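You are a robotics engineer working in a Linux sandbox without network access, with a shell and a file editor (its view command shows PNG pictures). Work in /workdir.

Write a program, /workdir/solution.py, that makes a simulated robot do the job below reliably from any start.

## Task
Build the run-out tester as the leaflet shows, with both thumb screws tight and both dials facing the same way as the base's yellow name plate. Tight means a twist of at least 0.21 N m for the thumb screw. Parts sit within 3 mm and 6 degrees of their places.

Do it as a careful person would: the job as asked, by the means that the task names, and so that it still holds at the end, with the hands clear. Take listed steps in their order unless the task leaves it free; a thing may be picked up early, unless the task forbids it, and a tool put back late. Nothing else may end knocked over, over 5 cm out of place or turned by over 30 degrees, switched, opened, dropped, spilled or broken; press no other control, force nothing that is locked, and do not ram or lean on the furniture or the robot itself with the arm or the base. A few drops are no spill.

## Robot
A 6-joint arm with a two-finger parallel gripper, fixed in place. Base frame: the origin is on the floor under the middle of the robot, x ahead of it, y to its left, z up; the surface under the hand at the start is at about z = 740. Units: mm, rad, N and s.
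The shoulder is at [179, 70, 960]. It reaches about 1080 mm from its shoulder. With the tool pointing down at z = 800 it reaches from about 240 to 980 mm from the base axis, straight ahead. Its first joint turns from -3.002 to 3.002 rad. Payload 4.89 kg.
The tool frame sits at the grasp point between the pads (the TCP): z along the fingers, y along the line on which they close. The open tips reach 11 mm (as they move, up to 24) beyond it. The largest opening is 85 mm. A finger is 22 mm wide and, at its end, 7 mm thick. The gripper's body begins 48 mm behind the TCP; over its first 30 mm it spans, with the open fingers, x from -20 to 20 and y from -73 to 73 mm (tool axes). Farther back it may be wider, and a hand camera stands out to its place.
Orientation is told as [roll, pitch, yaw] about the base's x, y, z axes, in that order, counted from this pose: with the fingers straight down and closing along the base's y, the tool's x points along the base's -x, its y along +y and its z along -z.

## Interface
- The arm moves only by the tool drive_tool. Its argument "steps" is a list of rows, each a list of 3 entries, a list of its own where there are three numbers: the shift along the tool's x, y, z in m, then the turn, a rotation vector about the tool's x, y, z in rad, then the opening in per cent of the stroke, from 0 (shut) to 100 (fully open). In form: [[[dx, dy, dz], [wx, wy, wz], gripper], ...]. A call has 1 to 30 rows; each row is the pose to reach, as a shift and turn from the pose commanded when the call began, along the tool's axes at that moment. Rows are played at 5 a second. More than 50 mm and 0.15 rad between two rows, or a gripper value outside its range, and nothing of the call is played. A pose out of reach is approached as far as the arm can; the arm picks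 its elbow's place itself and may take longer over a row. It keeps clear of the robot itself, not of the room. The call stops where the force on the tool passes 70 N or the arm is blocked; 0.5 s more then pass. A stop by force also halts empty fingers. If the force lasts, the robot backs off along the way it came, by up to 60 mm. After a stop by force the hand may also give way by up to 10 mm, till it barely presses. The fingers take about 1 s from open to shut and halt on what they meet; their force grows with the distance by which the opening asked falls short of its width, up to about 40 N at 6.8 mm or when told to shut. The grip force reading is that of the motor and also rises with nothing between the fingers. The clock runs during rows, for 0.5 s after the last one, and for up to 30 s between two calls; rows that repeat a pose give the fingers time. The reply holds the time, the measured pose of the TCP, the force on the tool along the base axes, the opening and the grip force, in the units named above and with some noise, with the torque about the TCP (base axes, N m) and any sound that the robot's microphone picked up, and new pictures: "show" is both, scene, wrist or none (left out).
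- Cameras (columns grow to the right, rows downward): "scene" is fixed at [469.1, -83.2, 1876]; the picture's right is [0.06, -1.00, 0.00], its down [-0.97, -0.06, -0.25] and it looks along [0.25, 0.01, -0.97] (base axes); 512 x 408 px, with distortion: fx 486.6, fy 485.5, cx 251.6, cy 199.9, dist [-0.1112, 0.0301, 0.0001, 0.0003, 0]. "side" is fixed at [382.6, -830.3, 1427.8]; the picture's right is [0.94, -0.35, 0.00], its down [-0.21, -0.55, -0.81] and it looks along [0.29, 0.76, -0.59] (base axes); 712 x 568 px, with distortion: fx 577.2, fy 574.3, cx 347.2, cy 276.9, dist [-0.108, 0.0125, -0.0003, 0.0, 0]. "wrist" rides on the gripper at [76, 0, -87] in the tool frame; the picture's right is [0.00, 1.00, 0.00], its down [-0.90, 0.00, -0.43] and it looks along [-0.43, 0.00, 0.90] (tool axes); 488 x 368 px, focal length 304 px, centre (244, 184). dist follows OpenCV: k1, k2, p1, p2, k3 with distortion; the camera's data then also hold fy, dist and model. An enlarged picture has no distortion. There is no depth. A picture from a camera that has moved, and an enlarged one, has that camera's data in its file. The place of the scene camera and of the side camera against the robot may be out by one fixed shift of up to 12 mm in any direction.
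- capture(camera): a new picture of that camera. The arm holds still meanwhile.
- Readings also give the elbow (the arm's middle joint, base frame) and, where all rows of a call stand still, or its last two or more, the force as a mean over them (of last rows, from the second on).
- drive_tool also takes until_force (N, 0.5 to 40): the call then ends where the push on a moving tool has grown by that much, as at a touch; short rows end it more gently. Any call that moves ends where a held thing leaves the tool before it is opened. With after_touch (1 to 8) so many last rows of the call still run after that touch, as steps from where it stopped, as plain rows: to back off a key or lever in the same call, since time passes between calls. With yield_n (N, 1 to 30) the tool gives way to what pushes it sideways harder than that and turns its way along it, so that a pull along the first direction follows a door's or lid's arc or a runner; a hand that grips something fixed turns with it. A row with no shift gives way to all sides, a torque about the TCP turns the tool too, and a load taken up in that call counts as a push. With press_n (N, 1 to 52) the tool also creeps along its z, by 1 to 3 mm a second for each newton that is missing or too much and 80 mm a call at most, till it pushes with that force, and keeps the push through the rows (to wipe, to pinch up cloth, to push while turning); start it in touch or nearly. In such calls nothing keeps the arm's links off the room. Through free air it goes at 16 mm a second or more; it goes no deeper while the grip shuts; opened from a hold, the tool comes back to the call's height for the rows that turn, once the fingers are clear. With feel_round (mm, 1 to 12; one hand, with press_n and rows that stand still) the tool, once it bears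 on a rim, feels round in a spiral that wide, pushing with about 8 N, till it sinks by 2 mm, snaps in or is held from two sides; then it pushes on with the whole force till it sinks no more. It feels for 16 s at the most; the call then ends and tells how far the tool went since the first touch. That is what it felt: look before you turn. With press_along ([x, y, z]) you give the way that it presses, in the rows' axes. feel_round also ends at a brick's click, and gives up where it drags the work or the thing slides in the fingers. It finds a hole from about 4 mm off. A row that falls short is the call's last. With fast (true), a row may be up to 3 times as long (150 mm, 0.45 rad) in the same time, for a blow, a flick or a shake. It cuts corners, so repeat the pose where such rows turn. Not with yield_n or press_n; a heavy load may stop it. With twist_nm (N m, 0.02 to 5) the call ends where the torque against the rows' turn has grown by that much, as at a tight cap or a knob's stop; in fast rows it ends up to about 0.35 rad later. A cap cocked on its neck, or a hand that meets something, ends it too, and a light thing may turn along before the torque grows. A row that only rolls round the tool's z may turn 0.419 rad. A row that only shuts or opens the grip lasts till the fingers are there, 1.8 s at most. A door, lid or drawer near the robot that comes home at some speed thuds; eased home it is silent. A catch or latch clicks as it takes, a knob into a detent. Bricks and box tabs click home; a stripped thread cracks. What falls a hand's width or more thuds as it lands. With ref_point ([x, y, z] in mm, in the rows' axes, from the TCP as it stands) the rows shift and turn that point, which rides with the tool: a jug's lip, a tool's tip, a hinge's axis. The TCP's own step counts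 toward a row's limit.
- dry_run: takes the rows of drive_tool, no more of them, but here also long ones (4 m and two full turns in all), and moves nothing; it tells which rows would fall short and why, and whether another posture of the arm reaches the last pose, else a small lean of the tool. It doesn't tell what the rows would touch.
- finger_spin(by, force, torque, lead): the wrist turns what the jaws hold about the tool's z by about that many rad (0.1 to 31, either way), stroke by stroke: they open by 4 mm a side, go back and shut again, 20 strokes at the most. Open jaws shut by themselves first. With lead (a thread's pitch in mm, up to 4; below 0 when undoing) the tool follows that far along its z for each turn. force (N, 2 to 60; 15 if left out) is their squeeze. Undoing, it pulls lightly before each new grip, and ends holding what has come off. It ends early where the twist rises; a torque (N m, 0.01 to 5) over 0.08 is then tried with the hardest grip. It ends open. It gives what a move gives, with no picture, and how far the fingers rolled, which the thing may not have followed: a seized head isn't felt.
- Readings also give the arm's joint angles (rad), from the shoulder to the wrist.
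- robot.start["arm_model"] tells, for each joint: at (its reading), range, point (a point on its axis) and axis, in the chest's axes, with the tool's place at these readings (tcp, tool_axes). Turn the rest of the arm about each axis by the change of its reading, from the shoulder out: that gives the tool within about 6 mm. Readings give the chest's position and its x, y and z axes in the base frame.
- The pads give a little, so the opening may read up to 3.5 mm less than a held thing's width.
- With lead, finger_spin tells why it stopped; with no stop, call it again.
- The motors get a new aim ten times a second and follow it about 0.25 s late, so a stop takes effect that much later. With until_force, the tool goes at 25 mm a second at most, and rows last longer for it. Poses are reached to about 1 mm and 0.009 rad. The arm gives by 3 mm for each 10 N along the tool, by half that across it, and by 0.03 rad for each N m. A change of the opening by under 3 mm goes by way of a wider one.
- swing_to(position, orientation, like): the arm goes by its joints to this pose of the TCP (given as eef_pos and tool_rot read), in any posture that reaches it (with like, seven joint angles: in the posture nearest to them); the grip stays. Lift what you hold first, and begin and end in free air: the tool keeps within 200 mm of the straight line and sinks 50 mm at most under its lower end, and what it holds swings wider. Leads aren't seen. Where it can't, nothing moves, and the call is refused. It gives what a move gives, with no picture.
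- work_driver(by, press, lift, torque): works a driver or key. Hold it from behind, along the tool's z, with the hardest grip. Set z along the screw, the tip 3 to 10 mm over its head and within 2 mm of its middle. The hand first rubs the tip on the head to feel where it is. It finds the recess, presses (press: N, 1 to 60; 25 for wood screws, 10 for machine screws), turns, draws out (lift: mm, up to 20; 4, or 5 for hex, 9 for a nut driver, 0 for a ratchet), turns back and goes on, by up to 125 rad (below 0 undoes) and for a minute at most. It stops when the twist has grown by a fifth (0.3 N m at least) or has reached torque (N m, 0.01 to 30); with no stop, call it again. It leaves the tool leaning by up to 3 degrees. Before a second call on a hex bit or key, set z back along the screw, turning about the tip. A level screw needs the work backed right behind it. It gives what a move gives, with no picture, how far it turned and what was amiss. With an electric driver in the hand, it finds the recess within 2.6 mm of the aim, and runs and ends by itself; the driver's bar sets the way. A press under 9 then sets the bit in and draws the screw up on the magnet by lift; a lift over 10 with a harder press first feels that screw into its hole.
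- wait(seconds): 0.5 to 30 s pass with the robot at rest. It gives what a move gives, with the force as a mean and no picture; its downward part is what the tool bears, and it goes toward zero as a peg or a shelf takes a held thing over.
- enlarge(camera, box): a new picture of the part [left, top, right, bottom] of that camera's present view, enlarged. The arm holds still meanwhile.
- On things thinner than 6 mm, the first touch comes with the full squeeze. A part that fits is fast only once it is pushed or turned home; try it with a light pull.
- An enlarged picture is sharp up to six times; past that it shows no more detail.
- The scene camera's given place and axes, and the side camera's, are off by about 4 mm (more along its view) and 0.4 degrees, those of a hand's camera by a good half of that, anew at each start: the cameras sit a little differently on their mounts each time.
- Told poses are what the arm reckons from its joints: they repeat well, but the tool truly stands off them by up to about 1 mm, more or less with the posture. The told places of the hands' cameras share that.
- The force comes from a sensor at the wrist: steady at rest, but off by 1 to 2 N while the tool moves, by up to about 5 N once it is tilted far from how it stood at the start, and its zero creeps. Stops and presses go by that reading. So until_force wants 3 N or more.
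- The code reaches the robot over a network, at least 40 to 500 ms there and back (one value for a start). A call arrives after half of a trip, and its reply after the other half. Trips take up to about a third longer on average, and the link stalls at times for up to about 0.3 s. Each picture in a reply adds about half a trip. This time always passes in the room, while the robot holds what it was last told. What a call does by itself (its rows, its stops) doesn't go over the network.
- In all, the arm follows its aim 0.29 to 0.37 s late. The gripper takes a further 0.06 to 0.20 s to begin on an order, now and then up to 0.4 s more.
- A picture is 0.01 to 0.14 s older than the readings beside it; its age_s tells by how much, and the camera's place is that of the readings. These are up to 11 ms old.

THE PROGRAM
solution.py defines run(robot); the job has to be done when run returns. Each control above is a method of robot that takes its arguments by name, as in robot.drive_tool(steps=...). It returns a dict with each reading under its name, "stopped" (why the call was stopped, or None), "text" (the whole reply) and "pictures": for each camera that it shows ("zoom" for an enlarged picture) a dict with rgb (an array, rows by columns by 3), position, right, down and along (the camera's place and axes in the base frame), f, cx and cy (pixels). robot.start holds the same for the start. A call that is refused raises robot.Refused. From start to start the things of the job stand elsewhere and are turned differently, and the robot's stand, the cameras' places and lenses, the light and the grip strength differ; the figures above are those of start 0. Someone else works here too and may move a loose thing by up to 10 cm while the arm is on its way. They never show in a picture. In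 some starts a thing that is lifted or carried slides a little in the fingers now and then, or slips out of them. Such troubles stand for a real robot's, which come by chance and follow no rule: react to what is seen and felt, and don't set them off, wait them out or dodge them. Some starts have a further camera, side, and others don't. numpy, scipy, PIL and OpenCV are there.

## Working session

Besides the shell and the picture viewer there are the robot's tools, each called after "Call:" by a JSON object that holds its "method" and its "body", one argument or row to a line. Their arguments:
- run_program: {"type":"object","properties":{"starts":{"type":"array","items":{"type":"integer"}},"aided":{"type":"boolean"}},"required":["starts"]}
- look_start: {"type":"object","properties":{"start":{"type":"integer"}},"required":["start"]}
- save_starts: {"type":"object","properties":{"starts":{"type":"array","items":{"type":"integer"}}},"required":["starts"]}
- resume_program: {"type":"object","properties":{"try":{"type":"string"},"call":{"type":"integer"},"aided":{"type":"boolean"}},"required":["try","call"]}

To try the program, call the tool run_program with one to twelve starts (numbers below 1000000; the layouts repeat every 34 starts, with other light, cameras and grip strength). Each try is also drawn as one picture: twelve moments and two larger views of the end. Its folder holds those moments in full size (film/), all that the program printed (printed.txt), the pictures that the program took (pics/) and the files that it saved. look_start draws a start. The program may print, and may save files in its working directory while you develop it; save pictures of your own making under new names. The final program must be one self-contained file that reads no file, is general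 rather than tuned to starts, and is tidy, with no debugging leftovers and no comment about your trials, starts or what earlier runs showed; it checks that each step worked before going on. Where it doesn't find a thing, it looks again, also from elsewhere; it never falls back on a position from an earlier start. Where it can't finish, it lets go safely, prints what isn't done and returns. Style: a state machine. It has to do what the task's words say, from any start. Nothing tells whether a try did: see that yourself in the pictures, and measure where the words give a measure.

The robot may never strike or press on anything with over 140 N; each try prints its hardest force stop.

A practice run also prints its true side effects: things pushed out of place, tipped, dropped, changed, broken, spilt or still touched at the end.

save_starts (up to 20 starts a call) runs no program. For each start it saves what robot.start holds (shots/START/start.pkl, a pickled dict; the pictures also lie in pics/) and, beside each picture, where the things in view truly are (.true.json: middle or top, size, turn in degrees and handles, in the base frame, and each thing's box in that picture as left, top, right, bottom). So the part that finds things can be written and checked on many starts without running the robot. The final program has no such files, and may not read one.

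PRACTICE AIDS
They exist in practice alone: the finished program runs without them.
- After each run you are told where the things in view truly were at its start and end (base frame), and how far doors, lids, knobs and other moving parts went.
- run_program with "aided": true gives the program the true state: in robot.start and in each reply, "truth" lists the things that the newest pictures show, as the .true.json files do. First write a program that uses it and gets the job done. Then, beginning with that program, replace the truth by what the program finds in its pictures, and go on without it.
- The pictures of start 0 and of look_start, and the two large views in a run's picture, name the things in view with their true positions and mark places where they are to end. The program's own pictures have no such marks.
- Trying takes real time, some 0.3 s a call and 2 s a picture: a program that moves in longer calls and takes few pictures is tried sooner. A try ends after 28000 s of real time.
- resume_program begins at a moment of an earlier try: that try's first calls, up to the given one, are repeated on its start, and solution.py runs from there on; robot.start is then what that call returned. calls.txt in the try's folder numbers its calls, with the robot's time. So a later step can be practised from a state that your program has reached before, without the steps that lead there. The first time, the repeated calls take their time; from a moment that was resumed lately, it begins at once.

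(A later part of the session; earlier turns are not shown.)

```bash
cd /workdir; cat src/g_job.py
```

```text
# ---------------------------------------------------------------- the job

PARKS = [pose([200, -380, 1090], rot(-1.2 * EZ) @ TOOL_DOWN), pose([40, 450, 1090], rot(1.4 * EZ) @ TOOL_DOWN)]
# What is on the table, in the order in which it is best told apart.
STOCK = {BASE: 1, BRIDGE: 1, SCREW_RACK: 1, PIN_RACK: 1, DIAL: 2, CRADLE: 1, VEE: 2, SCREW: 2,
         COLLAR: 2, PIN: 1, STOP: 1, BUSH: 2, PILLAR: 2, BAR: 1, DOWEL: 4}
DOUBTFUL = 0.4
BAR_PLAY = 6.0
# By how many degrees a long part may have swung between the fingers, in the order in which that is tried.
SWINGS = {DIAL: (0, 3.3, -3.3, 6.6, -6.6, 0), SCREW: (0, 1.3, -1.3, 0)}
# The screws' pitch, the way that they go when turned in, the least turn that this takes, and the twist to reach.
THREAD_PITCH, THREAD_LENGTH, THREAD_TURN, TIGHT = 1.25, 7.5, 20.0, 0.3


@dataclass(eq=False)
class Seat:
    """A part's place on the base. The part slides into it by depth, and the fingers stay over floor."""
    shape: Shape
    place: np.ndarray
    depth: float
    floor: float
    mate: "Seat" = None
    part: Thing = None
    tight: bool = False
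    setbacks: int = 0


def leaflet_steps():
    """The seats in the leaflet's order."""
    ends, sides = (-PILLAR_X, PILLAR_X), (-BUSH_X, BUSH_X)
    bridge = Seat(BRIDGE, pose([0, 0, 86]), 8, 75)
    collars = [Seat(COLLAR, pose([x, 0, 95]), 3, 98, bridge) for x in ends]
    bushes = [Seat(BUSH, pose([x, 0, 87.3]), 11, 98, bridge) for x in sides]
    return [*(Seat(DOWEL, pose([x, y, 13]), 14, BASE_TOP) for x, y in DOWEL_HOLES),
            *(Seat(VEE, pose([x, 0, BASE_TOP]), 18, BASE_TOP) for x in (-66, 66)),
            Seat(STOP, pose([STOP_X, 0, 13]), 14, BASE_TOP),
            Seat(BAR, pose([-87, 0, 59.5], lying(0)), 18, BASE_TOP),
            *(Seat(PILLAR, pose([x, 0, BASE_TOP - SOCKET_DEPTH]), SOCKET_DEPTH, BASE_TOP) for x in ends),
            bridge, *collars,
            *(Seat(SCREW, pose([x, 0, BASE_TOP - SOCKET_DEPTH]), 87, 108, collar) for x, collar in zip(ends, collars)),
            Seat(PIN, pose([0, 0, 65.5]), 32.5, 98, bridge), *bushes,
            *(Seat(DIAL, pose([x, 0, 65.5]), 42, 98, bush) for x, bush in zip(sides, bushes))]


class Stuck(Exception):
    """The job cannot go on."""


class Job:
    """A state machine: each state is a method that returns the next one."""

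    def __init__(self, robot):
        self.arm, self.seats, self.things = Arm(robot), leaflet_steps(), []
        self.base = self.table = self.gain = self.scene_error = None
        self.seat, self.parks = self.seats[0], list(PARKS)
        self.part = self.move = self.leave = self.in_hand = self.trouble = None
        self.phantoms, self.misses, self.waiting, self.spots, self.uncovered = [], [], [], [], []
        self.swept = self.inspected = False

    # ------------------------------------------------------------ helpers

    def others(self, *without):
        """The things on the table, but for these and the one in the hand."""
        return [t for t in self.things if t not in without and (t is not self.part or self.in_hand is None)]

    def room(self, *without, margin=USUAL_MARGIN):
        return Room(self.arm.linkage, self.others(*without), margin)

    def screens(self, *without):
        held = [] if self.in_hand is None or self.part in without else [(self.part.shape, self.arm.T @ self.in_hand)]
        return [(t.shape, t.T) for t in self.others(*without)] + held

    def loose(self, shape):
        return [t for t in self.things if t.shape is shape and not t.built]

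    def missing(self):
        return [s for s, count in STOCK.items() if sum(t.shape is s for t in self.things) < count]

    def doubtful(self):
        return [t for t in self.things if t.shape in GRIPS and t.trust < DOUBTFUL]

    def neighbours(self, part, distance):
        """The things within a distance of a part, the nearest first."""
        tree = cKDTree(part.points)
        gaps = {t: tree.query(t.points[::3], distance_upper_bound=distance)[0].min() for t in self.others(part)
                if norm(t.middle - part.middle) < t.shape.radius + part.shape.radius + distance}
        return sorted((t for t in gaps if gaps[t] < distance), key=gaps.get)

    def movable(self, thing):
        return thing.shape in GRIPS and not thing.built and thing not in self.waiting

    def lift_for(self, part):
        """How far a part has to rise to be free of what is round it."""
        points, low = self.room(part).points, part.points[:, 2].min()
        beside = cKDTree(part.points[:, :2]).query(points[:, :2], distance_upper_bound=8)[0] < 8
        return max(STANDOFF, min(points[beside, 2].max(initial=0) - low + 12, 110))

    def burdens(self, part):
        """The loose parts that lie on a part."""
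        above = (part.points[::2, None] + np.outer(np.arange(4, 60, 3), EZ)).reshape(-1, 3)
        return [t for t in self.neighbours(part, 30) if self.movable(t) and t.middle[2] > part.middle[2] - 2
                and t.shape.inside(apply(inv(t.T), above), -1.0).sum() > 3]

    def travel(self, T, opening=STROKE):
        """Goes to a pose by a way that clears everything; an empty hand takes that opening. Tells whether it got there."""
        arm = self.arm
        held = None if self.in_hand is None else (self.part.shape, self.in_hand)
        poses = self.room().route(arm.q, arm.linkage.joints(T), arm.width if held else max(arm.width, opening), held)
        if poses is None:
            return False
        arm.opening = arm.opening if held else opening
        done = arm.drive([*poses[:-1], T], rest=2)
        arm.settle()
        return done

    def look_from(self, target, distance, slant, avoid=()):
        T = self.room(self.part).viewpoint(target, distance, slant, self.arm.mount, self.arm.q, STROKE, avoid)
        return T is not None and self.travel(T)

    def chart(self, points=None, margin=0):
        """A picture of the hand camera in which to find things."""
        view, self.gain = in_standard_colours(self.arm.photo(points, margin), self.things, self.gain)
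        return Chart(view)

    def move_base(self, T):
        change = T @ inv(self.base.T)
        for thing in self.things:
            thing.T = change @ thing.T if thing.built else thing.T

    def seat_pose(self, seat):
        T = self.base.T @ seat.place
        if seat.mate:
            mate, nominal = seat.mate.part.T, self.base.T @ seat.mate.place
            point = apply(mate @ inv(nominal), T[:3, 3]) if seat.mate.shape is BRIDGE else mate[:3, 3]
            T = pose([*point[:2], T[2, 3]], T[:3, :3])
        return T

    def seat_site(self, room):
        seat = self.seat
        return Site(room, seat.shape, self.seat_pose(seat), LEAVING, self.base.T[2, 3] + seat.floor, seat.depth + 45,
                    aimed=seat.shape is not BAR)

    def holding(self):
        return self.move.width - 4.5 < self.arm.width < self.move.width + 3

    def grip_trouble(self):
        """The state that deals with a grip that has gone wrong, or None."""
        if self.arm.width < 2.5:
            return self.start_over("it slipped out")
        if not self.holding() and not self.move.aside:
            self.setback("it has turned in the fingers")
            return self.set_aside
        return None

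    def setback(self, what, weight=1):
        print(f"{self.seat.shape.name}: {what}")
        self.seat.setbacks += weight
        if self.seat.setbacks > 16:
            raise Stuck(what)

    def start_over(self, what, weight=1):
        """Gives up what is known of the part's place."""
        self.things = [t for t in self.things if t is not self.part or t.built]
        self.part = self.in_hand = None
        self.setback(what, weight)
        return self.survey

    # ------------------------------------------------------------ finding things

    def survey(self):
        """Maps the table with the scene camera."""
        self.travel(self.parks[0])
        view = self.arm.scene_map()
        if self.scene_error is None and not self.calibrate(view):
            self.parks.reverse()
            return self.start_over("the base was not found", 4)
        view.T = self.scene_error @ view.T
        chart = Chart(view)
        leaflet = Thing(LEAFLET, chart.find_leaflet().T)
        chart.explain(leaflet)
        self.table = chart.table_outline()
        chart.keep_to(self.table)
        for base in chart.find(BASE, 0.45)[:1]:
            if gap(base.T, self.base.T)[0] > 3:
                self.move_base(base.T)
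        built = [t for t in self.things if t.built]
        for thing in built:
            chart.explain(thing)
        stayed = [t for t in self.others() if not t.built and t.shape is not LEAFLET and t.trust == 1 and chart.confirm(t)]
        self.things = [leaflet, *built, *stayed] + [self.part] * (self.in_hand is not None)
        self.take_stock(chart, 0.28)
        patches = sorted(chart.leftovers(), key=lambda uv: not any(chart.has_colour(uv, s) for s in self.missing()))
        self.spots = [view.on_level(uv.mean(0), TABLE_Z + 25) for uv in patches[:8]]
        self.swept = False
        return self.search if self.in_hand is None else self.carry

    def take_stock(self, chart, least_score):
        """Adds the missing things that a chart shows. Those of one colour vie for its patches, the larger ones first."""
        for colour in dict.fromkeys(shape.colour for shape in STOCK):
            while True:
                found = [Thing(shape, f.T, trust=f.score) for shape in self.missing() if shape.colour == colour
                         for f in chart.find(shape, least_score)]
                found = [t for t in found if all(p.shape is not t.shape or norm(t.middle - p.middle) > 10 for p in self.phantoms)]
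                if not found:
                    break
                self.things.append(max(found, key=lambda t: t.trust + 0.002 * t.shape.radius))
                chart.explain(self.things[-1])

    def account_for(self, chart, things, spare=None):
        """Corrects the places of these things by a chart of the hand camera, and takes them out of it."""
        for thing in things:
            if not thing.built:
                found = fit(thing.shape, thing.T, [chart.view], (1.5, 1.5, 0.01), (1e-4, 1e-4, 0.005), 2.5, self.screens(thing))
                thing.T = found.T if found.score > 0.4 and found.samples > 40 else thing.T
            chart.explain(thing, spare)

    def scan(self, spot, slant=0.0):
        """Looks round a spot with the hand camera, which overrules the map there, for the things that are missing."""
        if not self.look_from(spot, 290, slant):
            return
        chart = self.chart()
        chart.keep_to(self.table)
        sought = {shape.colour for shape in self.missing()}
        unsure = [t for t in self.things if t.shape in GRIPS and norm(t.middle - spot) < 90
                  and t.trust < (1 if t.shape.colour in sought else DOUBTFUL)]
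        self.things = [t for t in self.things if t not in unsure]
        self.account_for(chart, [t for t in self.things if norm(t.middle - spot) < 330 + t.shape.radius])
        self.take_stock(chart, 0.45)
        for thing in unsure:
            if thing.trust >= DOUBTFUL and thing.shape in self.missing() and not any(
                    t.shape.colour == thing.shape.colour and norm(t.middle - thing.middle) < 15 for t in self.things):
                self.things.append(thing)
                chart.explain(thing)
        for uv in chart.leftovers()[:3]:
            shapes = [s for s in self.missing() if s in GRIPS and chart.has_colour(uv, s)]
            if shapes and norm(chart.view.on_level(uv.mean(0), spot[2]) - spot) < 120:
                self.examine(chart, uv, shapes)
        self.take_stock(chart, 0.28)

    def examine(self, chart, uv, shapes):
        """Looks at a patch from two more sides and adds the thing, of one of these shapes, that is propped up there."""
        charts, spot = [chart], chart.view.on_level(uv.mean(0), TABLE_Z + 25)
        for _ in range(2):
            if self.look_from(spot, 260, 35 * DEG, [unit(spot - c.view.eye) for c in charts]):
                charts.append(self.chart(spot + np.array([[0, 0, -25], [0, 0, 60]]), 60))
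                for thing in self.things:
                    charts[-1].explain(thing)
        found, shape = max(((fit_propped(s, uv, charts, self.others()), s) for s in shapes), key=lambda pair: pair[0].score)
        if found.score > 0.33:
            self.things.append(Thing(shape, found.T))
            chart.explain(self.things[-1])

    def search(self):
        """Looks at the spots that the map leaves in doubt."""
        for thing in self.doubtful():
            if thing in self.things:
                self.scan(thing.middle)
        while self.spots and self.missing():
            self.scan(self.spots.pop(0))
        self.spots = []
        return self.choose

    def calibrate(self, scene):
        """Finds the errors of both cameras' given places from pictures of the base. Tells whether it saw the base."""
        arm, chart = self.arm, Chart(scene)
        leaflet = Thing(LEAFLET, chart.find_leaflet().T)
        chart.explain(leaflet)
        finds = chart.find(BASE, 0.2)
        if not finds:
            return False
        seen = fit(BASE, finds[0].T, [scene], (5, 5, 20), LEVEL_TURN)
        self.base = Thing(BASE, pose([*seen.T[:2, 3], TABLE_Z], seen.T[:3, :3]), True)
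        self.things, views = [leaflet, self.base], []
        outward = azimuth(seen.T[:3, 3] - arm.linkage.shoulder)
        for height, yaw in ((260, -1.7), (260, 0), (260, 1.7), (135, 1.7), (135, 0), (135, -1.7)):
            if self.travel(pose(self.base.T[:3, 3] + height * EZ, rot((outward + yaw) * EZ) @ TOOL_DOWN)):
                views.append(arm.photo())
        if len(views) < 3:
            return False
        poses = [self.base.T @ turn(a * DEG * EZ) for a in (-1, 0, 1)]
        rough = search(BASE, poses, [Responses(v, 3.0) for v in views[:3]], 35, 1.5)[0]
        error, found = fit_mount(BASE, rough.T, views)
        if found.score < 0.3:
            return False
        arm.mount, self.base.T = arm.mount @ error, found.T
        self.scene_error = found.T @ inv(seen.T)
        self.gain = in_standard_colours(views[1], self.things, None)[1]
        return True

    def sweep(self):
        """Goes over the table with the hand camera for a missing part, and then lifts what it could lie under."""
        if not self.swept:
            self.swept, self.phantoms = True, []
            spots = [np.array([x, y, TABLE_Z]) for x, y in product(range(460, 1100, 190), range(-600, 520, 220))]
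            spots = [p for p in spots if cv2.pointPolygonTest(self.table[:, :2].astype(np.float32), p[:2], True) > -40]
            for spot in sorted(spots, key=lambda p: norm(p - self.base.middle)):
                if not self.loose(self.seat.shape):
                    self.scan(spot, 12 * DEG * (self.seat.setbacks % 3))
            return self.choose
        for cover in self.loose(DIAL) + self.loose(BRIDGE):
< truncated lines 303-429 >
...   part.T = shifted(part.T, (arm.T - start)[:3, 3] * [0.8, 0.8, 0])
                arm.line(shifted(arm.goal, 4 * unit((start - end)[:3, 3])), 2.0, rest=0)
            arm.rise(30)
        return self.look

    # ------------------------------------------------------------ moving a part

    def pick(self):
        """Checks the part's place from just above, grips it and lifts it."""
        arm, part, take = self.arm, self.part, self.move.take
        if not self.travel(shifted(take.T, STANDOFF * EZ), take.opening):
            self.misses.append(take.T)
            return self.start_over("the way to it is blocked")
        found = fit(part.shape, part.T, [arm.photo(part.points)], (2, 2, 0.1), LEVEL_TURN, 2.5, self.screens(part))
        if found.score < 0.3:
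            self.setback("it has moved")
            return self.look
        T, held = found.T @ inv(part.T) @ take.T, inv(take.T) @ self.move.source
        part.T = found.T
        arm.line(shifted(T, 35 * EZ), rest=0)
        arm.line(T, 4.0, until_force=6)
        trouble = "the fingers met something"
        if gap(arm.T, T)[0] < 2.5:
            held = shifted(held, (inv(arm.T) @ T)[:3, 3] * [1, 0, 1])
            arm.grip(0)
            trouble = None if self.holding() else "the grip failed"
        if trouble:
            self.misses.append(T)
            arm.grip(take.opening)
            arm.rise(STANDOFF)
            self.setback(trouble)
            return self.look
        self.in_hand = held
        arm.rise(self.lift_for(part))
        return self.grip_trouble() or self.carry

    def carry(self):
        """Brings the part over its target, and checks that the base is where it was."""
        arm, room, aside = self.arm, self.room(), self.move.aside
        site = Site(room, self.part.shape, self.move.target, LEAVING) if aside else self.seat_site(room)
        self.leave = site.stance(self.move.grasp)
        if self.leave.T is None:
            self.setback("there is no room at the target")
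            return self.set_aside
        arrived = self.travel(shifted(self.leave.T, (45 + (0 if aside else self.seat.depth)) * EZ))
        if state := self.grip_trouble():
            return state
        if not arrived:
            self.setback("the way to the seat is blocked")
            return self.survey
        if not aside:
            found = fit(BASE, self.base.T, [arm.photo()], (3, 3, 0.01), LEVEL_TURN, 4.0, self.screens(self.base))
            if found.score < 0.2 and found.samples > 100:
                self.setback("the base is not where it was")
                return self.survey
            if found.score > 0.3 and found.samples > 100:
                self.move_base(found.T)
        return self.aim

    def set_aside(self):
        """Looks for a free spot on which the part can be left as it is held: at rest, or else as flat as may be."""
        room, shape, now = self.room(), self.part.shape, (self.arm.T @ self.in_hand)[:3, :3]
        swings = [rot(a * DEG * self.arm.T[:3, 1]) @ now for a in range(-90, 91, 15)]
        swings.sort(key=lambda R: ((shape.points.mean(0) - shape.points) @ R[2]).max())
        for R in [rest[0] for rest in RESTS[shape]] + swings:
            for T in staging_poses(room, self.table, shape, R, 1 if shape.round and R[2, 2] == 1 else 360):
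                if Site(room, shape, T, LEAVING).stance(self.move.grasp).T is not None:
                    self.move = replace(self.move, target=T, aside=True)
                    return self.carry
        raise Stuck("there is no room to put it down")

    def pinch(self):
        """The point, in the tool's frame, midway between the places where the pads bear on the part."""
        points = apply(self.in_hand, self.part.shape.points)
        off_pad = np.maximum(abs(points - (tip_reach(self.move.width) - 19) * EZ)[:, ::2] - [11, 19], 0).max(1)
        bearing = abs(points[:, 1]) - off_pad
        return points[bearing > bearing.max() - 0.8].mean(0) * [1, 0, 1]

    def measure_in_hand(self, view):
        """Finds where the part sits between the fingers; it may have slid or turned there."""
        shape, held, pinch = self.part.shape, self.in_hand, self.pinch()
        own = [View(view.rgb, self.arm.mount, view.f, view.centre, [(view.screens[0][0], np.eye(4))])]
        tilt = (0.06, 0.06, 0.06) if shape is DIAL else (0.02, 0.06, 0.02)
        found = fit(shape, held, own, (0.35, 0.2, 0.6), tilt, 2.0, pivot=pinch)
        if found.score < 0.56 or norm(apply(found.T @ inv(held), pinch) - pinch) > 1.2 or gap(found.T, held)[1] > 2.5 * DEG:
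            starts = [(shifted(turned_about(held, pinch, rot(a * DEG * EY)), shift), pinch + shift)
                      for shift in np.array(list(product((-4, 0, 4), (0,), range(-3, 13, 3)))) for a in (-19, -11, -5, 0, 5, 11, 19)]
            other = max((fit(shape, T, own, (1.2, 0.2, 1.2), tilt, 2.0, pivot=p) for T, p in starts),
                        key=lambda f: f.score - 0.003 * norm(apply(f.T, shape.points) - apply(held, shape.points)).mean())
            found = other if other.score > found.score + 0.05 else found
        return found

    def tool_for(self, target):
        """The tool's pose that puts the held part at a target, turned as little as may be from the present."""
        now, shape = self.arm.T @ self.in_hand, self.part.shape
        T = min(twins(shape, target), key=lambda P: gap(P, now)[1])
        if shape.round:
            T = pose(T[:3, 3], align(now[:3, 2], T[:3, 2]) @ now[:3, :3])
        return T @ inv(self.in_hand)

    def measure_mate(self, view):
        """Finds, in a close picture, the thing that the part goes into. Tells whether it may be there."""
        mate = self.seat.mate.part if self.seat.mate else self.base
        found = fit(mate.shape, mate.T, [view], (0.7, 0.7, 0.01), (1e-4, 1e-4, 0.002), 2.0, self.screens(mate))
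        if found.score > 0.35 and self.seat.mate:
            mate.T = found.T
        elif found.score > 0.35:
            self.move_base(found.T)
        return found.score > 0.18 or found.samples < 50

    def aim(self):
        """Measures part and seat in one picture, close to each other."""
        arm, seat, part = self.arm, self.seat, self.part
        target, depth = (self.move.target, 0) if self.move.aside else (self.seat_pose(seat), seat.depth)
        arm.line(shifted(self.tool_for(target), (depth + 16) * EZ), 8.0, rest=2, until_force=8)
        arm.settle()
        if state := self.grip_trouble():
            return state
        points = apply(arm.T @ self.in_hand, part.shape.points)
        view = arm.photo(np.vstack([points, points[points[:, 2] < points[:, 2].min() + 3] - 22 * EZ]), 12)
        found = self.measure_in_hand(view)
        if found.score > 0.25:
            self.in_hand = found.T
        if self.move.aside:
            return self.put_down
        if not self.measure_mate(view) and seat.setbacks % 4 == 0:
            arm.rise(30)
            self.setback("the seat is not where it was")
            return self.survey
        return self.insert

    def let_go(self):
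        arm = self.arm
        self.part.T, self.in_hand = arm.T @ self.in_hand, None
        arm.grip(self.leave.opening)
        arm.rise(STANDOFF)

    def put_down(self):
        """Lowers the part onto the table."""
        arm, T = self.arm, self.tool_for(self.move.target)
        arm.line(shifted(T, 5 * EZ), 5.0, until_force=6)
        arm.line(shifted(T, -4 * EZ), 1.0, until_force=3)
        self.let_go()
        self.part.T = resting(self.part.shape, self.move.target[:3, :3], self.part.middle, TABLE_Z)
        self.part = self.waiting[0] if self.waiting else self.part
        return self.choose

    def enter(self):
        """Brings the part's foot over its seat, and returns the tool's pose for the seated part.

        A long part may have swung between the fingers unseen, so its tip is tried in the hole to either side.
        """
        arm, seat, held, pinch = self.arm, self.seat, self.in_hand, self.pinch()
        for swing in SWINGS.get(seat.shape, (0,)):
            self.in_hand = turned_about(held, pinch, rot(swing * DEG * EY))
            T = shifted(self.tool_for(self.seat_pose(seat)), BAR_PLAY * (seat.shape is BAR) * self.base.T[:3, 0])
            arm.line(shifted(T, (seat.depth + 5) * EZ), 5.0, until_force=8)
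            if seat.shape not in SWINGS or arm.line(shifted(T, (seat.depth - 7) * EZ), 1.5, until_force=5):
                break
            arm.rise(5 + seat.depth + T[2, 3] - arm.goal[2, 3])
        return T

    def push_home(self, T):
        """Slides the part down to a pose of the tool, feeling round where it catches. Returns how far it falls short."""
        arm, seat = self.arm, self.seat
        for tries_left in (2, 1, 0):
            arm.line(pose([*arm.goal[:2, 3], T[2, 3] - 6], T[:3, :3]), 2.0, until_force=8)
            short = arm.T[2, 3] - T[2, 3]
            if short < max(seat.depth - 5, 1.2) or not tries_left:
                short = arm.press(15)[2, 3] - T[2, 3]
                if short < 2.2 or seat.shape is BAR:
                    break
            if not tries_left or seat.shape is DIAL and short > 26:
                break
            arm.press(15, feel_round=4)
        return short

    def insert(self):
        """Slides the part into its seat and pushes it home. The bar goes in clear of the end stop."""
        arm, seat = self.arm, self.seat
        short = self.push_home(self.enter())
        if not self.holding():
            arm.rise(seat.depth + STANDOFF)
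            return self.grip_trouble() or self.aim
        if short > 2.8:
            arm.rise(seat.depth + 30 - min(short, seat.depth))
            self.setback("it does not go in")
            return self.aim if seat.setbacks % 3 else self.set_aside
        if seat.shape is BAR:
            self.slide_to_stop()
        self.let_go()
        return self.check

    def slide_to_stop(self):
        arm, along = self.arm, self.base.T[:3, 0]
        start = shifted(arm.T, 1.2 * EZ)
        arm.line(start, 1.0, rest=2)
        if arm.line(shifted(start, -(BAR_PLAY + 6) * along), 1.0, until_force=4):
            arm.line(shifted(start, -BAR_PLAY * along), 2.0)
        arm.line(shifted(arm.goal, 0.6 * along - 1.0 * EZ), 1.0)

    def find_in_seat(self, views, play):
        """Updates the part's pose from pictures of its seat, and tells whether it sits right."""
        part, T = self.part, self.seat_pose(self.seat)
        fits = {z: fit(part.shape, shifted(T, z * EZ), views, (play, play, 3), (0.005, 0.005, 0.1), 2.0, self.screens(part))
                for z in (0, 4, 8, 13)}
        found = fits[max(fits, key=lambda z: fits[z].score - 0.08 * (z > 0))]
        right = found.score > 0.28 and found.T[2, 3] < T[2, 3] + 2 + play and gap(found.T, T)[1] < 4 * DEG
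        part.T = pose([*found.T[:2, 3], T[2, 3]], T[:3, :3]) if right else found.T
        return right

    def sits_right(self):
        """Whether the part sits right, as seen from above and from the side."""
        points, views = apply(self.seat_pose(self.seat), self.part.shape.points), []
        for slant in (0, 40 * DEG):
            if self.look_from(points.mean(0), 210 + 0.5 * self.part.shape.radius, slant):
                views.append(self.arm.photo(points, 20))
        return not views or self.find_in_seat(views, 1.0)

    def check(self):
        """Looks whether the part sits in its seat. A dial, whose facing counts, and any part in doubt get a closer look."""
        seat, part = self.seat, self.part
        points = apply(self.seat_pose(seat), part.shape.points)
        if not (part.shape is not DIAL and self.find_in_seat([self.arm.photo(points, 16)], 0.2) or self.sits_right()):
            self.setback("it does not sit right")
            return self.look
        part.built, seat.part = True, part
        return self.tighten if seat.shape is SCREW else self.choose

    def tighten(self):
        """Grips the screw's head from above and turns it down until it is tight."""
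        arm, part = self.arm, self.part
        head = apply(part.T, 106.5 * EZ) + (tip_reach(29.6) - 7) * EZ
        T = pose(head, rot((azimuth(head - arm.linkage.shoulder) - 0.2) * EZ) @ TOOL_DOWN)
        if self.travel(shifted(T, 40 * EZ), 42):
            found = fit(SCREW, part.T, [arm.photo(part.points)], (1.5, 1.5, 0.3), 1e-4, 2.0, self.screens(part))
            T = shifted(T, (found.T - part.T)[:3, 3] * [1, 1, 0] * (found.score > 0.3))
            arm.line(T, 4.0, until_force=6)
        if gap(arm.T, T)[0] > 3:
            self.setback("its head cannot be reached", 3)
            return self.tighten
        turned = 0
        while True:
            rolled, tight = arm.spin(by=31, force=15, torque=TIGHT, lead=THREAD_PITCH)
            turned += rolled
            if tight and turned > THREAD_TURN:
                break
            if tight:
                self.setback("it jams before it is down", 4)
                turned -= arm.spin(by=-4, force=15, lead=-THREAD_PITCH)[0]
                arm.grip(42)
            elif turned > 3 * THREAD_TURN or rolled < 1:
                self.setback("it is not tight yet", 3)
        arm.rise(STANDOFF)
        part.T, self.seat.tight = shifted(part.T, -THREAD_LENGTH * EZ), True
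        return self.choose

    def inspect(self):
        """Looks once more at the first dial, beside which the second was set."""
        self.seat, self.inspected = self.seats[-2], True
        self.part = self.seat.part
        if self.sits_right():
            return self.finish
        self.part.built, self.seat.part = False, None
        self.setback("it has been disturbed")
        return self.look

    def give_up(self):
        """Frees the hand. If even setting the part aside fails, it is lowered onto whatever is under it."""
        if self.in_hand is not None:
            self.arm.line(shifted(self.arm.goal, (TABLE_Z - self.arm.goal[2, 3]) * EZ), 4.0, until_force=4)
            self.leave = Stance(0, self.arm.T, self.arm.width + 10)
            self.let_go()
        return self.finish

    def finish(self):
        """Takes the hand away and reports."""
        if self.arm.width < 60 and self.arm.T[2, 3] < TABLE_Z + 200:
            self.arm.rise(STANDOFF)
        self.travel(self.parks[0])
        undone = [seat.shape.name + (" (not tight)" if seat.part else "") for seat in self.seats
                  if seat.part is None or seat.shape is SCREW and not seat.tight]
        print(f"Stopped, as {self.trouble}. Not done: {', '.join(undone)}." if self.trouble else "The run-out tester is built.")


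def run(robot):
    job = Job(robot)
    state, stops = job.survey, 0
    while state and stops < 3:
        try:
            state = state()
        except (Stuck, robot.Refused) as trouble:
            job.trouble, stops = job.trouble or str(trouble), stops + 1
            state = job.set_aside if job.in_hand is not None and stops == 1 else job.give_up
```

```bash
cd /workdir; sed -n 300,432p src/g_job.py
```

```text
                    self.scan(spot, 12 * DEG * (self.seat.setbacks % 3))
            return self.choose
        for cover in self.loose(DIAL) + self.loose(BRIDGE):
            if cover not in self.uncovered:
                self.uncovered.append(cover)
                self.spots, self.waiting = [cover.middle], []
                return self.turn_to(cover)
        self.parks.reverse()
        return self.start_over("it was not found", 5)

    # ------------------------------------------------------------ choosing

    def choose(self):
        """Picks the next seat and a part for it."""
        seat = next((s for s in self.seats if s.part is None), None)
        if seat is None or self.trouble:
            return self.finish if self.trouble or self.inspected else self.inspect
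        if seat is not self.seat:
            self.seat, self.misses = seat, []
        parts, self.waiting = self.loose(seat.shape), []
        if self.part not in parts:
            self.part = None
        if self.spots or not parts:
            return self.search if self.spots else self.sweep
        on_base = self.burdens(self.base)
        self.part = self.part or min(parts, key=lambda t: (
            t not in on_base, len(self.burdens(t)), len(self.neighbours(t, 20)), norm(t.middle - self.base.middle)))
        return self.look

    def obstacles(self):
        """The loose parts that lie on the part or, if that is on its way to its seat, on the base."""
        on_base = [] if self.waiting else [t for t in self.burdens(self.base) if t is not self.part]
        return self.burdens(self.part) + on_base

    def turn_to(self, other):
        """Lets the part wait while another is set aside."""
        self.setback(f"the {other.shape.name} is in the way")
        self.waiting.append(self.part)
        self.part = other
        return self.look

    def lose_sight(self, what):
        """Uncovers a part that does not show well, or else strikes it from the stock."""
        for other in self.burdens(self.part):
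            return self.turn_to(other)
        self.phantoms.append(self.part)
        return self.start_over(what)

    def look(self):
        """Measures the part and its neighbours with the hand camera, from two sides where there is doubt."""
        part, shape = self.part, self.part.shape
        distance = 210 + 0.5 * shape.radius
        if not self.look_from(part.middle, distance, 0):
            return self.start_over("there is no view of it")
        chart = self.chart(part.points, 32)
        views, near = [chart.view], self.neighbours(part, 110)
        self.account_for(chart, near, part)
        finds = chart.find(shape, 0.25)
        known = fit(shape, part.T, views, LEVEL, LEVEL_TURN, 2.5, self.screens(part))
        if known.score > (0.4 if part.trust < 1 else 0.28) and not any(same_place(shape, known.T, f.T) for f in finds):
            finds = sorted([*finds, Find(known.T, known.score - 0.05, 0.05)], key=lambda f: -f.score)
        if not finds:
            return self.lose_sight("it is not where it was")
        finds = [f for f in finds if f.score > finds[0].score - 0.1 and norm(apply(f.T, shape.middle) - apply(finds[0].T, shape.middle)) < 25]
        found = fit(shape, finds[0].T, views, LEVEL, LEVEL_TURN, 1.5)
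        part.T = found.T
        if len(finds) > 1 or found.score < 0.5 or self.neighbours(part, 6):
            lengthwise = [unit(side * part.T[:3, 2] - EZ) for side in (-0.84, 0.84) if shape.round and abs(part.T[2, 2]) < 0.7]
            if self.look_from(part.middle, distance, 40 * DEG, [unit(part.middle - chart.view.eye), *lengthwise]):
                slanted = self.chart(np.vstack([part.points, part.points + 25 * EZ]), 15)
                for thing in near:
                    slanted.explain(thing, part)
                found = likeliest_pose(shape, finds, [chart, slanted], near)
        if found.score < 0.28 and part.trust < 1:
            return self.lose_sight("its pose is not clear")
        part.T, part.trust = found.T, 1.0
        if shape.round and abs(part.T[2, 2]) > 0.9 and near:
            part.T = turned_about(part.T, part.middle, rot((azimuth(near[0].T[:3, 0]) - azimuth(part.T[:3, 0])) * EZ))
        return self.plan

    def best_way(self, room, part, to_seat):
        """The best move that brings a part to the seat or nearer to it, or else just out of the way."""
        target, lift = self.seat_site(room) if to_seat else None, self.lift_for(part)
        sideways = unit(np.cross(part.middle - self.arm.linkage.shoulder, EZ))
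        for lean in (0, 8 * DEG, 16 * DEG) if part.shape is BRIDGE else (0,):
            T = turned_about(part.T, part.middle, rot(lean * sideways))
            source = Site(room, part.shape, shifted(T, 12 * lean * EZ), TAKING, rise=lift, misses=self.misses)
            move = target and best_move(source, target)
            if not move or move.cost > 8:
                move = cheapest([move, staging_move(source, target, self.table)])
            if move:
                return move
        return None

    def plan(self):
        """Chooses how to move the part, or which other part to set aside first."""
        part, to_seat = self.part, not self.waiting
        for other in self.obstacles():
            return self.turn_to(other)
        self.move = self.best_way(self.room(part), part, to_seat)
        if not self.move or to_seat and self.move.take.cost > 3:
            options = {}
            around = self.neighbours(Thing(part.shape, self.seat_pose(self.seat)), 45) if to_seat and not self.move else []
            for other in [t for t in self.neighbours(part, 45)[:4] + around if self.movable(t) and t is not part]:
                after = self.best_way(self.room(part, other), part, to_seat)
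                if after and (not self.move or after.cost < self.move.cost - 2):
                    first = self.best_way(self.room(other), other, False)
                    options[other] = after.cost + (first.cost if first else 40)
            if options and (not self.move or min(options.values()) < self.move.cost):
                return self.turn_to(min(options, key=options.get))
        if not self.move and len(self.misses) % 4 < 2:
            self.move = self.best_way(self.room(part, margin=LEAST_MARGIN), part, to_seat)
        return self.pick if self.move else self.nudge

    def nudge(self):
        """Pushes a part that cannot be gripped to where it can be, or else makes room round it."""
        arm, part = self.arm, self.part
        push = best_push(self.room(part, margin=LEAST_MARGIN), part, self.table, self.misses)
        if push is None:
            for other in filter(self.movable, self.neighbours(part, 45)):
                return self.turn_to(other)
            return self.start_over("there is no way to grip it", 2)
        start, end = push
        self.setback("it has to be pushed clear")
        self.misses.append(start)
        if self.travel(shifted(start, 30 * EZ), 0):
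            arm.line(start, 3.0, until_force=5)
            if gap(arm.T, start)[0] < 2.5:
                arm.line(end, 2.0, until_force=12)
                part.T = shifted(part.T, (arm.T - start)[:3, 3] * [0.8, 0.8, 0])
                arm.line(shifted(arm.goal, 4 * unit((start - end)[:3, 3])), 2.0, rest=0)
            arm.rise(30)
        return self.look
```

```bash
cd /workdir; cat src/e_arm.py; cat dev/hooks.py; cat dev/brief.py
```

```text
# ---------------------------------------------------------------- the arm

UPPER_ARM, FOREARM, SIDESTEP, WRIST, HAND = 425.0, 392.0, 134.0, 100.0, 242.0
JOINT_LOW, JOINT_HIGH = np.array([(-2.9, 2.9), (-1.55, 1.85), (0.22, 2.7), (-1.05, 4.65), (0.35, 2.8), (-2.97, 2.97)]).T
TOOL_DOWN = np.diag([-1.0, 1.0, -1.0])
STROKE = 85.0
ROW_SHIFT, ROW_TURN = 42.0, 0.11
GIVE = 0.33


def dot(a, b):
    return (a * b).sum(-1)


def plane_axes(q1):
    """Outward along the arm's plane, and across it."""
    c, s = np.cos(q1), np.sin(q1)
    return np.stack([c, s, 0 * c], -1), np.stack([-s, c, 0 * c], -1)


class Linkage:
    """The arm's kinematics with the elbow up, for one pose or posture or for many."""

    def __init__(self, shoulder):
        self.shoulder = shoulder

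    def joints(self, T):
        """The joint angles for a tool pose; not a number where it is out of reach."""
        x, z = T[..., :3, 0], T[..., :3, 2]
        w = T[..., :3, 3] - HAND * z - self.shoulder
        with np.errstate(invalid="ignore"):
            far = np.hypot(w[..., 0], w[..., 1])
            q1 = np.arctan2(w[..., 1], w[..., 0]) - np.arcsin(SIDESTEP / np.where(far > 200, far, np.nan))
            out, across = plane_axes(q1)
            link = unit(np.cross(z, across))
            ahead, up = dot(w - WRIST * link, out), (w - WRIST * link)[..., 2]
            q3 = np.arccos((ahead ** 2 + up ** 2 - UPPER_ARM ** 2 - FOREARM ** 2) / (2 * UPPER_ARM * FOREARM))
            q2 = np.arctan2(ahead, up) - np.arctan2(FOREARM * np.sin(q3), UPPER_ARM + FOREARM * np.cos(q3))
            q4 = q2 + q3 + np.arctan2(link[..., 2], dot(link, out))
            q = np.stack([q1, q2, q3, q4, np.arccos(dot(z, across)), np.arctan2(dot(np.cross(x, link), z), -dot(link, x))], -1)
            return np.where(np.all((q > JOINT_LOW) & (q < JOINT_HIGH), -1, keepdims=True), q, np.nan)

    def chain(self, q):
        """The tool's pose, and points along the forearm and the wrist."""
        out, across = plane_axes(q[..., 0])
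        q2, q3, q4, q5, q6 = (q[..., i, None] for i in range(1, 6))
        elbow = self.shoulder + UPPER_ARM * (np.sin(q2) * out + np.cos(q2) * EZ)
        wrist = elbow + FOREARM * (np.sin(q2 + q3) * out + np.cos(q2 + q3) * EZ)
        link = np.cos(q2 + q3 - q4) * out - np.sin(q2 + q3 - q4) * EZ
        centre = wrist + SIDESTEP * across + WRIST * link
        z = np.cos(q5) * across - np.sin(q5) * np.cross(link, across)
        x = -np.cos(q6) * link - np.sin(q6) * np.cross(z, link)
        T = np.zeros((*q.shape[:-1], 4, 4))
        T[..., :3, :], T[..., 3, 3] = np.stack([x, np.cross(z, x), z, centre + HAND * z], -1), 1
        points = [wrist + share * (elbow - wrist) for share in np.linspace(0, 1, 8)]
        points += [wrist + side * across for side in (-10, 45, 90, 145)]
        points += [centre + along * link for along in (-50, 12)] + [centre + along * z for along in (-12, 45, 80)]
        return T, np.stack(points, -2)


def tip_reach(width):
    """How far the fingertips stand out beyond the TCP at an opening."""
    return np.sqrt(57.5 ** 2 - (width / 2 - 5.7) ** 2) - 33


def hand_boxes(width):
    """Boxes (low and high corner) round the half of the hand with positive y; the first two are the finger."""
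    y, tip = width / 2, tip_reach(width)
    return np.array([[(-11, y, tip - 20), (11, y + 7.5, tip)], [(-11.5, y, tip - 38), (11.5, y + 14, tip - 20)],
                     [(-14, y + 2, tip - 57), (14, y + 31, tip - 33)], [(-20, y + 3, -50), (20, y + 31, tip - 40)],
                     [(-20, 0, -95), (20, 73, -48)], [(-38, 0, -160), (38, 40, -80)], [(-65, 0, -135), (82, 22, -100)],
                     [(61, 0, -120), (103, 20, -79)]])


@lru_cache(64)
def hand_shape(width):
    """The fingers as a thing that hides others from the hand camera."""
    knuckle = [(-20, 8, -65), (20, width / 2 + 8, tip_reach(width) - 45)]
    boxes = np.vstack([hand_boxes(width)[:5], [knuckle]]) + [[-0.8, -0.3, 0], [0.8, 1, 0.8]]
    return Shape("hand", "black", [Block(high - low, step=20, at=pose([0, side * (low[1] + high[1]) / 2, low[2]]))
                                   for (low, high), side in product(boxes, (-1, 1))], spacing=20.0)


class Arm:
    """Moves the tool to poses in the base frame and keeps the latest readings."""

    def __init__(self, robot):
        self.robot, start = robot, robot.start
        self.linkage = Linkage(np.add(start["chest position"], start["arm_model"]["point"][0]))
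        self.read(start)
        self.goal, self.opening, self.in_step = self.T, self.width, True
        self.lens = view_of(start["pictures"]["wrist"])
        self.mount = inv(self.T) @ self.lens.T

    def read(self, reply):
        self.T = pose(reply["eef_pos"], Rotation.from_euler("xyz", reply["tool_rot"]).as_matrix() @ TOOL_DOWN)
        self.q = np.delete(reply["joint angles"], 2)
        self.width, self.force = reply["width"], np.array(reply["contact_force"])
        self.stopped = reply["stopped"]

    def drive(self, poses, rest=1, **options):
        """Plays poses as rows. Tells whether all were played."""
        poses = [*poses, *[poses[-1]] * rest]
        while poses:
            steps = [inv(self.goal) @ T for T in poses[:30]]
            count = max(1, np.argmax([norm(rotvec(s[:3, :3])) > 2.4 for s in steps] + [True]))
            rows = [[(s[:3, 3] / 1000).tolist(), rotvec(s[:3, :3]).tolist(), float(100 * self.opening / STROKE)]
                    for s in steps[:count]]
            self.read(self.robot.drive_tool(steps=rows, **options))
            way, self.goal, poses = unit((poses[-1] - self.goal)[:3, 3]), poses[count - 1], poses[count:]
            if self.stopped and "until_force" in options:
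                self.goal = shifted(self.goal, way * dot(way, (self.T - self.goal)[:3, 3]))
            elif self.stopped:
                self.goal = self.T
            if self.stopped:
                self.in_step = False
                return False
        return True

    def settle(self):
        """Brings the pose that the rows count from in line with the readings; for use in free air."""
        self.goal, self.in_step = between(self.goal, self.T, 0.5 if self.in_step else 1.0), True

    def line(self, T, step=25.0, **options):
        """Moves the tool straight to a pose."""
        distance, angle = gap(self.goal, T)
        count = int(max(distance / step, angle / ROW_TURN)) + 1
        return self.drive([between(self.goal, T, (i + 1) / count) for i in range(count)], **options)

    def rise(self, height):
        """Lifts the tool straight up, slowly at first."""
        heights = [h for h in (2, 5, 9, 15, 24, *range(36, int(height), 15)) if h < height] + [height]
        done = self.drive([shifted(self.goal, h * EZ) for h in heights], rest=2)
        self.settle()
        return done

    def press(self, force, **options):
        """Pushes straight down, and eases off again. Returns the tool's pose under the push."""
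        self.drive([self.goal], rest=6, press_n=force, press_along=(-self.goal[2, :3]).tolist(), **options)
        pushed, self.in_step = self.T, False
        self.goal = shifted(self.T, -GIVE * self.force[2] * EZ)
        self.line(pushed, 2.0, rest=0)
        return pushed

    def grip(self, opening):
        if abs(opening - self.opening) > 0.5:
            self.opening = float(np.clip(opening, 0, STROKE))
            self.drive([self.goal], rest=0)

    def spin(self, **options):
        """Turns what the jaws are round. Returns how far they rolled, and whether the twist asked for was reached."""
        reply = self.robot.finger_spin(**options)
        self.read(reply)
        self.goal, self.opening, self.in_step = self.T, self.width, False
        return abs(reply["fingers rolled"]), "rose to the torque asked for" in (self.stopped or "")

    def photo(self, points=None, margin=12.0):
        """A picture of the hand camera, enlarged round these points if any are given."""
        lens = View(self.lens.rgb, self.T @ self.mount, self.lens.f, self.lens.centre)
        size, corner = lens.size, np.zeros(2)
        if points is not None:
            uv, depth = lens.project(points)
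            room = margin * lens.f / np.median(depth)
            low, high = np.clip(uv.min(0) - room, 0, size), np.clip(uv.max(0) + room, 0, size)
            size = lens.size * np.clip(((high - low) / lens.size).max(), 0.2, 1)
            corner = np.clip((low + high - size) / 2, 0, lens.size - size)
        if size[0] > 0.9 * lens.size[0]:
            picture = self.robot.capture(camera="wrist")["pictures"]["wrist"]
        else:
            picture = self.robot.enlarge(camera="wrist", box=[int(c) for c in (*corner, *(corner + size))])["pictures"]["zoom"]
        hand = hand_shape(round(self.width + 1.5 * (self.opening < self.width - 3)))
        return View(picture["rgb"], lens.T, picture["f"], (picture["cx"], picture["cy"]), [(hand, self.T)])

    def scene_map(self):
        whole = self.robot.capture(camera="scene")["pictures"]["scene"]
        return stitch(whole, [view_of(self.robot.enlarge(camera="scene", box=box)["pictures"]["zoom"])
                              for box in tile_boxes(whole)])
# ======================= development instrumentation (not part of the final program)
import pickle as _pk, time as _tm, os as _os, traceback as _tb, sys as _sys
np.set_printoptions(precision=2, suppress=True, linewidth=200)
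_log = None; _N = dict(calls=0, photo=0, t0=_tm.time()); _JOB = [None]
def LOG(*a):
    global _log
    if _log is None: _log = open('log.txt', 'w')
    _log.write(' '.join(('%.2f' % x) if isinstance(x, (float, np.floating)) else str(x) for x in a) + '\n'); _log.flush()
_STD = ('time_s', 'eef_pos', 'tool_rot', 'contact_force', 'ft_torque', 'width', 'gripper_force', 'joint angles', 'elbow', 'chest position', 'chest axes')
class _Proxy:
    def __init__(s, r): s.r = r; s.start = r.start; s.truth = None
    def __getattr__(s, name):
        if name == 'Refused': return s.r.Refused
        def call(**k):
            _N['calls'] += 1
            r = getattr(s.r, name)(**k)
            if r.get('truth'): s.truth = r['truth']
            if 'eef_pos' in r:
                extra = [l for l in r['text'].split('\n') if l.split(':')[0] not in _STD and l.strip() and not l.startswith(('mean force','joints allow','hardest press','stops so far','stopped in'))]
                LOG('   #%d' % _N['calls'], name[:5], len(k.get('steps', [])), {a: b for a, b in k.items() if a not in ('steps', 'press_along')} or '', 't%.0f' % r['time_s'], r['eef_pos'], 'F', r['contact_force'], *(['T', r['ft_torque']] if name != 'drive_tool' else []), 'w', r['width'], (r['stopped'] or '').replace('the force on the tool changed by as much as was asked; the commanded pose now lies on the row\'s line, as far along as the tool got','TOUCH'), extra or '')
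            return r
        return call
_fit = fit
_items = []
def fit(shape, T, views, *a, **k):
    f = _fit(shape, T, views, *a, **k)
    who = _sys._getframe(1).f_code.co_name
    if who == 'measure_mate': who = 'aim'
    if who == 'look' and shape is not _JOB[0].part.shape: who = 'nb'
    if who == 'account_for': who = 'nb'
    if who == '<dictcomp>' or who == 'find_in_seat': who = 'check'
    if who not in ('explain_patch', '<genexpr>', '<listcomp>', 'likeliest_pose', 'fit_propped'):
        LOG('   fit', who, shape.name, 'score', f.score, 'n', f.samples, 'moved', apply(f.T, shape.middle) - apply(T, shape.middle), 'rot', rotvec(f.T[:3, :3] @ T[:3, :3].T) / DEG, 'at', apply(f.T, shape.middle))
        _items.append((shape.name, f.T, f.score, [(getattr(v, 'tag', None) or _TAG.get(id(v.rgb)), v.T) for v in views], who))
    return f
_TAG = {}; _KEEP = []
_photo = Arm.photo
def _photo2(self, *a, **k):
    v = _photo(self, *a, **k); _N['photo'] += 1; v.tag = 'p%03d' % _N['photo']; _TAG[id(v.rgb)] = v.tag; _KEEP[:] = _KEEP[-8:] + [v.rgb]
    _os.makedirs('views', exist_ok=True)
    cv2.imwrite('views/%s.png' % v.tag, v.rgb[..., ::-1])
    j = _JOB[0]
    _pk.dump(dict(T=v.T, f=v.f, centre=v.centre, tool=self.T, width=self.width, opening=self.opening, in_hand=j.in_hand, gain=j.gain, things=[(t.shape.name, t.T, t.built, t is j.part) for t in j.things], truth=self.robot.truth), open('views/%s.pkl' % v.tag, 'wb'))
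    LOG('   photo', v.tag, '#%d' % _N['calls'], 'f', round(v.f)); return v
Arm.photo = _photo2
_isc = in_standard_colours
def in_standard_colours(view, *a):
    v, g = _isc(view, *a); v.tag = getattr(view, 'tag', None); return v, g
_map = Arm.scene_map
def _map2(self):
    v = _map(self); _N['photo'] += 1; v.tag = 'p%03d' % _N['photo']; _os.makedirs('views', exist_ok=True)
    cv2.imwrite('views/%s.png' % v.tag, np.clip(v.rgb[..., ::-1], 0, 255).astype(np.uint8))
    _pk.dump(dict(T=v.T, f=v.f, centre=v.centre, truth=self.robot.truth, scene=True, error=_JOB[0].scene_error), open('views/%s.pkl' % v.tag, 'wb')); LOG('   map', v.tag); return v
Arm.scene_map = _map2
_find = Chart.find
def _find2(self, shape, *a):
    fs = _find(self, shape, *a)
    for f in fs[:_sys._getframe(1).f_code.co_name == 'look']: LOG('   find', shape.name, f.score, apply(f.T, shape.middle), 'z', f.T[:3, 2], 'next', [('%.2f' % g.score, '%.1f' % g.T[2, 2]) for g in fs[1:3]])
    return fs
Chart.find = _find2
_lk = likeliest_pose
def likeliest_pose(shape, finds, charts, others):
    _pk.dump((shape.name, [(f.T, f.score, f.handicap) for f in finds], [c.view.tag for c in charts], [(t.shape.name, t.T) for t in others]), open('likely%03d.pkl' % _N['photo'], 'wb'))
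    f = _lk(shape, finds, charts, others); LOG('   likeliest', f.score, apply(f.T, shape.middle), 'z', f.T[:3, 2])
    _items.append((shape.name, f.T, f.score, [(c.view.tag, c.view.T) for c in charts], 'final')); return f
_prop = fit_propped
def fit_propped(shape, uv, charts, screens):
    _pk.dump((shape.name, uv, [c.view.tag for c in charts], [(t.shape.name, t.T) for t in _JOB[0].things]), open('propped%03d_%s.pkl' % (_N['photo'], shape.name[-3:]), 'wb'))
    t = _tm.time(); f = _prop(shape, uv, charts, screens); LOG('   propped', shape.name, f.score, apply(f.T, shape.middle), 'z', f.T[:3, 2], '%.0f s' % (_tm.time() - t))
    _items.append((shape.name, f.T, f.score, [(c.view.tag, c.view.T) for c in charts], 'propped')); return f
_stock = Job.take_stock
def _stock2(self, chart, least):
    n = list(self.things); _stock(self, chart, least)
    new = [t for t in self.things if t not in n]
    if new or self.missing(): LOG('   stock', '; '.join('%s %.2f %s' % (t.shape.name.split()[-1], t.trust, np.rint(t.middle).astype(int)) for t in new), 'MISSING' if self.missing() else '', *[s.name for s in self.missing()])
Job.take_stock = _stock2
def _wrap(name):
    f = getattr(Job, name)
    def g(self):
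        _JOB[0] = self
        LOG('==', name, self.seat and '%d:%s' % (self.seats.index(self.seat), self.seat.shape.name), self.part and self.part.shape.name, 'aside' if self.waiting else '', 'call', _N['calls'], 'real %.0f' % (_tm.time() - _N['t0']))
        _os.makedirs('states', exist_ok=True)
        if name in ('choose', 'insert', 'tighten', 'look'): _pk.dump(_dump(self), open('states/%04d_%s.pkl' % (_N['calls'], name), 'wb'))
        if STOP_AT(self, name): return None
        try: nxt = f(self)
        finally: _pk.dump(_items, open('fits.pkl', 'wb'))
        if name == 'plan' and self.move:
            m = self.move; LOG('   move cost', m.cost, 'w', m.width, 'open', m.take.opening, 'take', m.take.cost, 'tilt %.0f' % (angle_between(m.take.T[:3, 2], -EZ) / DEG), 'G', grasps_of(self.part.shape)[0][m.grasp][:3, 2:].T.ravel(), 'aside' if m.aside else '')
        return nxt
    g.__name__ = name; setattr(Job, name, g)
_SH = {s.name: s for s in [*STOCK, LEAFLET]}
def _dump(j):
    ix = lambda t: j.things.index(t) if t in j.things else None
    d = {k: v for k, v in j.__dict__.items() if not callable(v) and k not in ('arm', 'seats', 'things', 'base', 'seat', 'part', 'phantoms', 'waiting', 'move', 'leave', 'uncovered', 'spots')}
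    flat = lambda o: o and {k: (flat(v) if isinstance(v, Stance) else v) for k, v in o.__dict__.items()}
    return dict(d=d, things=[dict(t.__dict__, shape=t.shape.name) for t in j.things], base=ix(j.base), part=ix(j.part), seat=j.seat and j.seats.index(j.seat), seats=[ix(s.part) for s in j.seats],
                move=flat(j.move), leave=flat(getattr(j, 'leave', None)), arm={k: getattr(j.arm, k) for k in ('goal', 'opening', 'in_step', 'mount')}, lens=(j.arm.lens.rgb.shape, j.arm.lens.f, j.arm.lens.centre), q=j.arm.q)
def _restore(j, s):
    j.__dict__.update(s['d']); j.waiting = []; j.things = [Thing(**dict(t, shape=_SH[t['shape']])) for t in s['things']]
    at = lambda i: None if i is None else j.things[i]
    j.base, j.part, j.seat = at(s['base']), at(s['part']), None if s['seat'] is None else j.seats[s['seat']]
    for seat, i in zip(j.seats, s['seats']): seat.part = at(i)
    j.move = s['move'] and Move(**dict({'source': None, **s['move']}, take=Stance(**s['move']['take']))); j.leave = s['leave'] and Stance(**s['leave'])
    j.arm.__dict__.update(s['arm']); j.arm.lens = View(np.zeros(s['lens'][0], np.uint8), np.eye(4), *s['lens'][1:])
STATES = [n for n in ('survey', 'sweep', 'choose', 'look', 'plan', 'pick', 'carry', 'aim', 'put_down', 'insert', 'check', 'tighten', 'finish', 'inspect', 'search', 'scan_', 'give_up', 'nudge', 'set_aside') if hasattr(Job, n)]
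for _n in STATES: _wrap(_n)
_sb = Job.setback
def _sb2(self, what, w=1): LOG('!! setback', what); return _sb(self, what, w)
Job.setback = _sb2
STOP_AT = lambda job, name: False
RESUME = None
_run = run
def run(robot):
    try:
        if not RESUME: return _run(_Proxy(robot))
        first = _pk.load(open('/workdir/shots/0/start.pkl', 'rb')); p = _Proxy(robot); p.start = dict(first, **{k: v for k, v in robot.start.items() if k != 'pictures'})
        job = Job(p); _restore(job, _pk.load(open(RESUME, 'rb'))); state = getattr(job, RESUME[:-4].split('/')[-1][5:]); _N['calls'] = int(RESUME.split('/')[-1][:4])
        job.seat.setbacks = 0; job.arm.read(p.wait(seconds=0.5))
        while state: state = state()
    except Exception:
        LOG(_tb.format_exc()); print(_tb.format_exc()[-600:])
"""brief.py run_dir [from_seat]: one line per part move"""
import sys,re
for d in sys.argv[1:]:
    print('#####',d); out='';chk=[]
    L=open(f'/workdir/runs/{d}/log.txt').read().split('\n'); st=''
    def nums(s): return re.findall(r'-?\d+\.?\d*(?:e-?\d+)?',s)
    def vec(l,key): return ','.join('%.1f'%float(x) for x in nums(l.split(key)[1].split(']')[0]))
    for i,l in enumerate(L):
        w=l.split()
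        if not w: continue
        if chk and not l.startswith('   fit check'):
            out+=' chk%.2f z%s'%max(chk); chk=[]
        if w[0]=='==':
            st=w[1]
            if st in('nudge','look','survey','finish','sweep','inspect','give_up'):
                if out: print(out)
                out='%s %s #%s r%s'%(st[:6],' '.join(w[2:-4]).replace('None',''),w[-3],w[-1])
            elif st not in('plan','pick','carry','aim','check','choose'): out+=' '+st[:3].upper()
        elif w[0]=='!!': out+=' !!'+' '.join(w[2:])
        elif w[0]=='fit':
            sc=float(l.split('score')[1].split()[0])
            if w[1]=='nb' or w[1]=='likeliest_pose': pass
            elif w[1]=='check': chk.append((sc,vec(l,' at ').split(',')[2]))
            elif w[1]=='measure_in_hand': out+=' hand%.2f(%s;%s)'%(sc,vec(l,'moved'),vec(l,'rot').split(',')[1])
            elif w[1] in('pick','aim'): out+=' %s%.2f(%s)'%(w[1][0],sc,','.join(vec(l,'moved').split(',')[:2]))
            else: out+=' %s%.2f'%(w[1][0],sc)
        elif w[0]=='likeliest': out+=' two'+w[1]
        elif w[0]=='find' and st=='look': out+=' f'+re.search(r' (-?\d\.\d\d) ',l).group(1)
        elif w[0]=='move': out+=' cost%s t%s'%(w[2],l.split('tilt')[1].split()[0])+(' ASIDE' if 'aside' in l else '')
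        elif w[0][0]=='#':
            if 'feel' in l: out+=' FEEL'
            if st in('insert',) and ('press_n' in l or 'until' in l): out+=' z%s F(%s)'%(nums(l.split('[')[1])[2],vec(l,' F '))
            tail=l.split(' w ')[1].split(' ',1)[1].strip() if ' w ' in l else ''
            tail=re.sub(r"\[.hardest press of base[^\]]*\]","",tail).strip()
            if tail and "TOUCH" not in tail: out+=' {%s}'%tail[:170]
        elif w[0] in('Traceback','File') or 'Error' in l: out+='\n'+l
    print(out)
```

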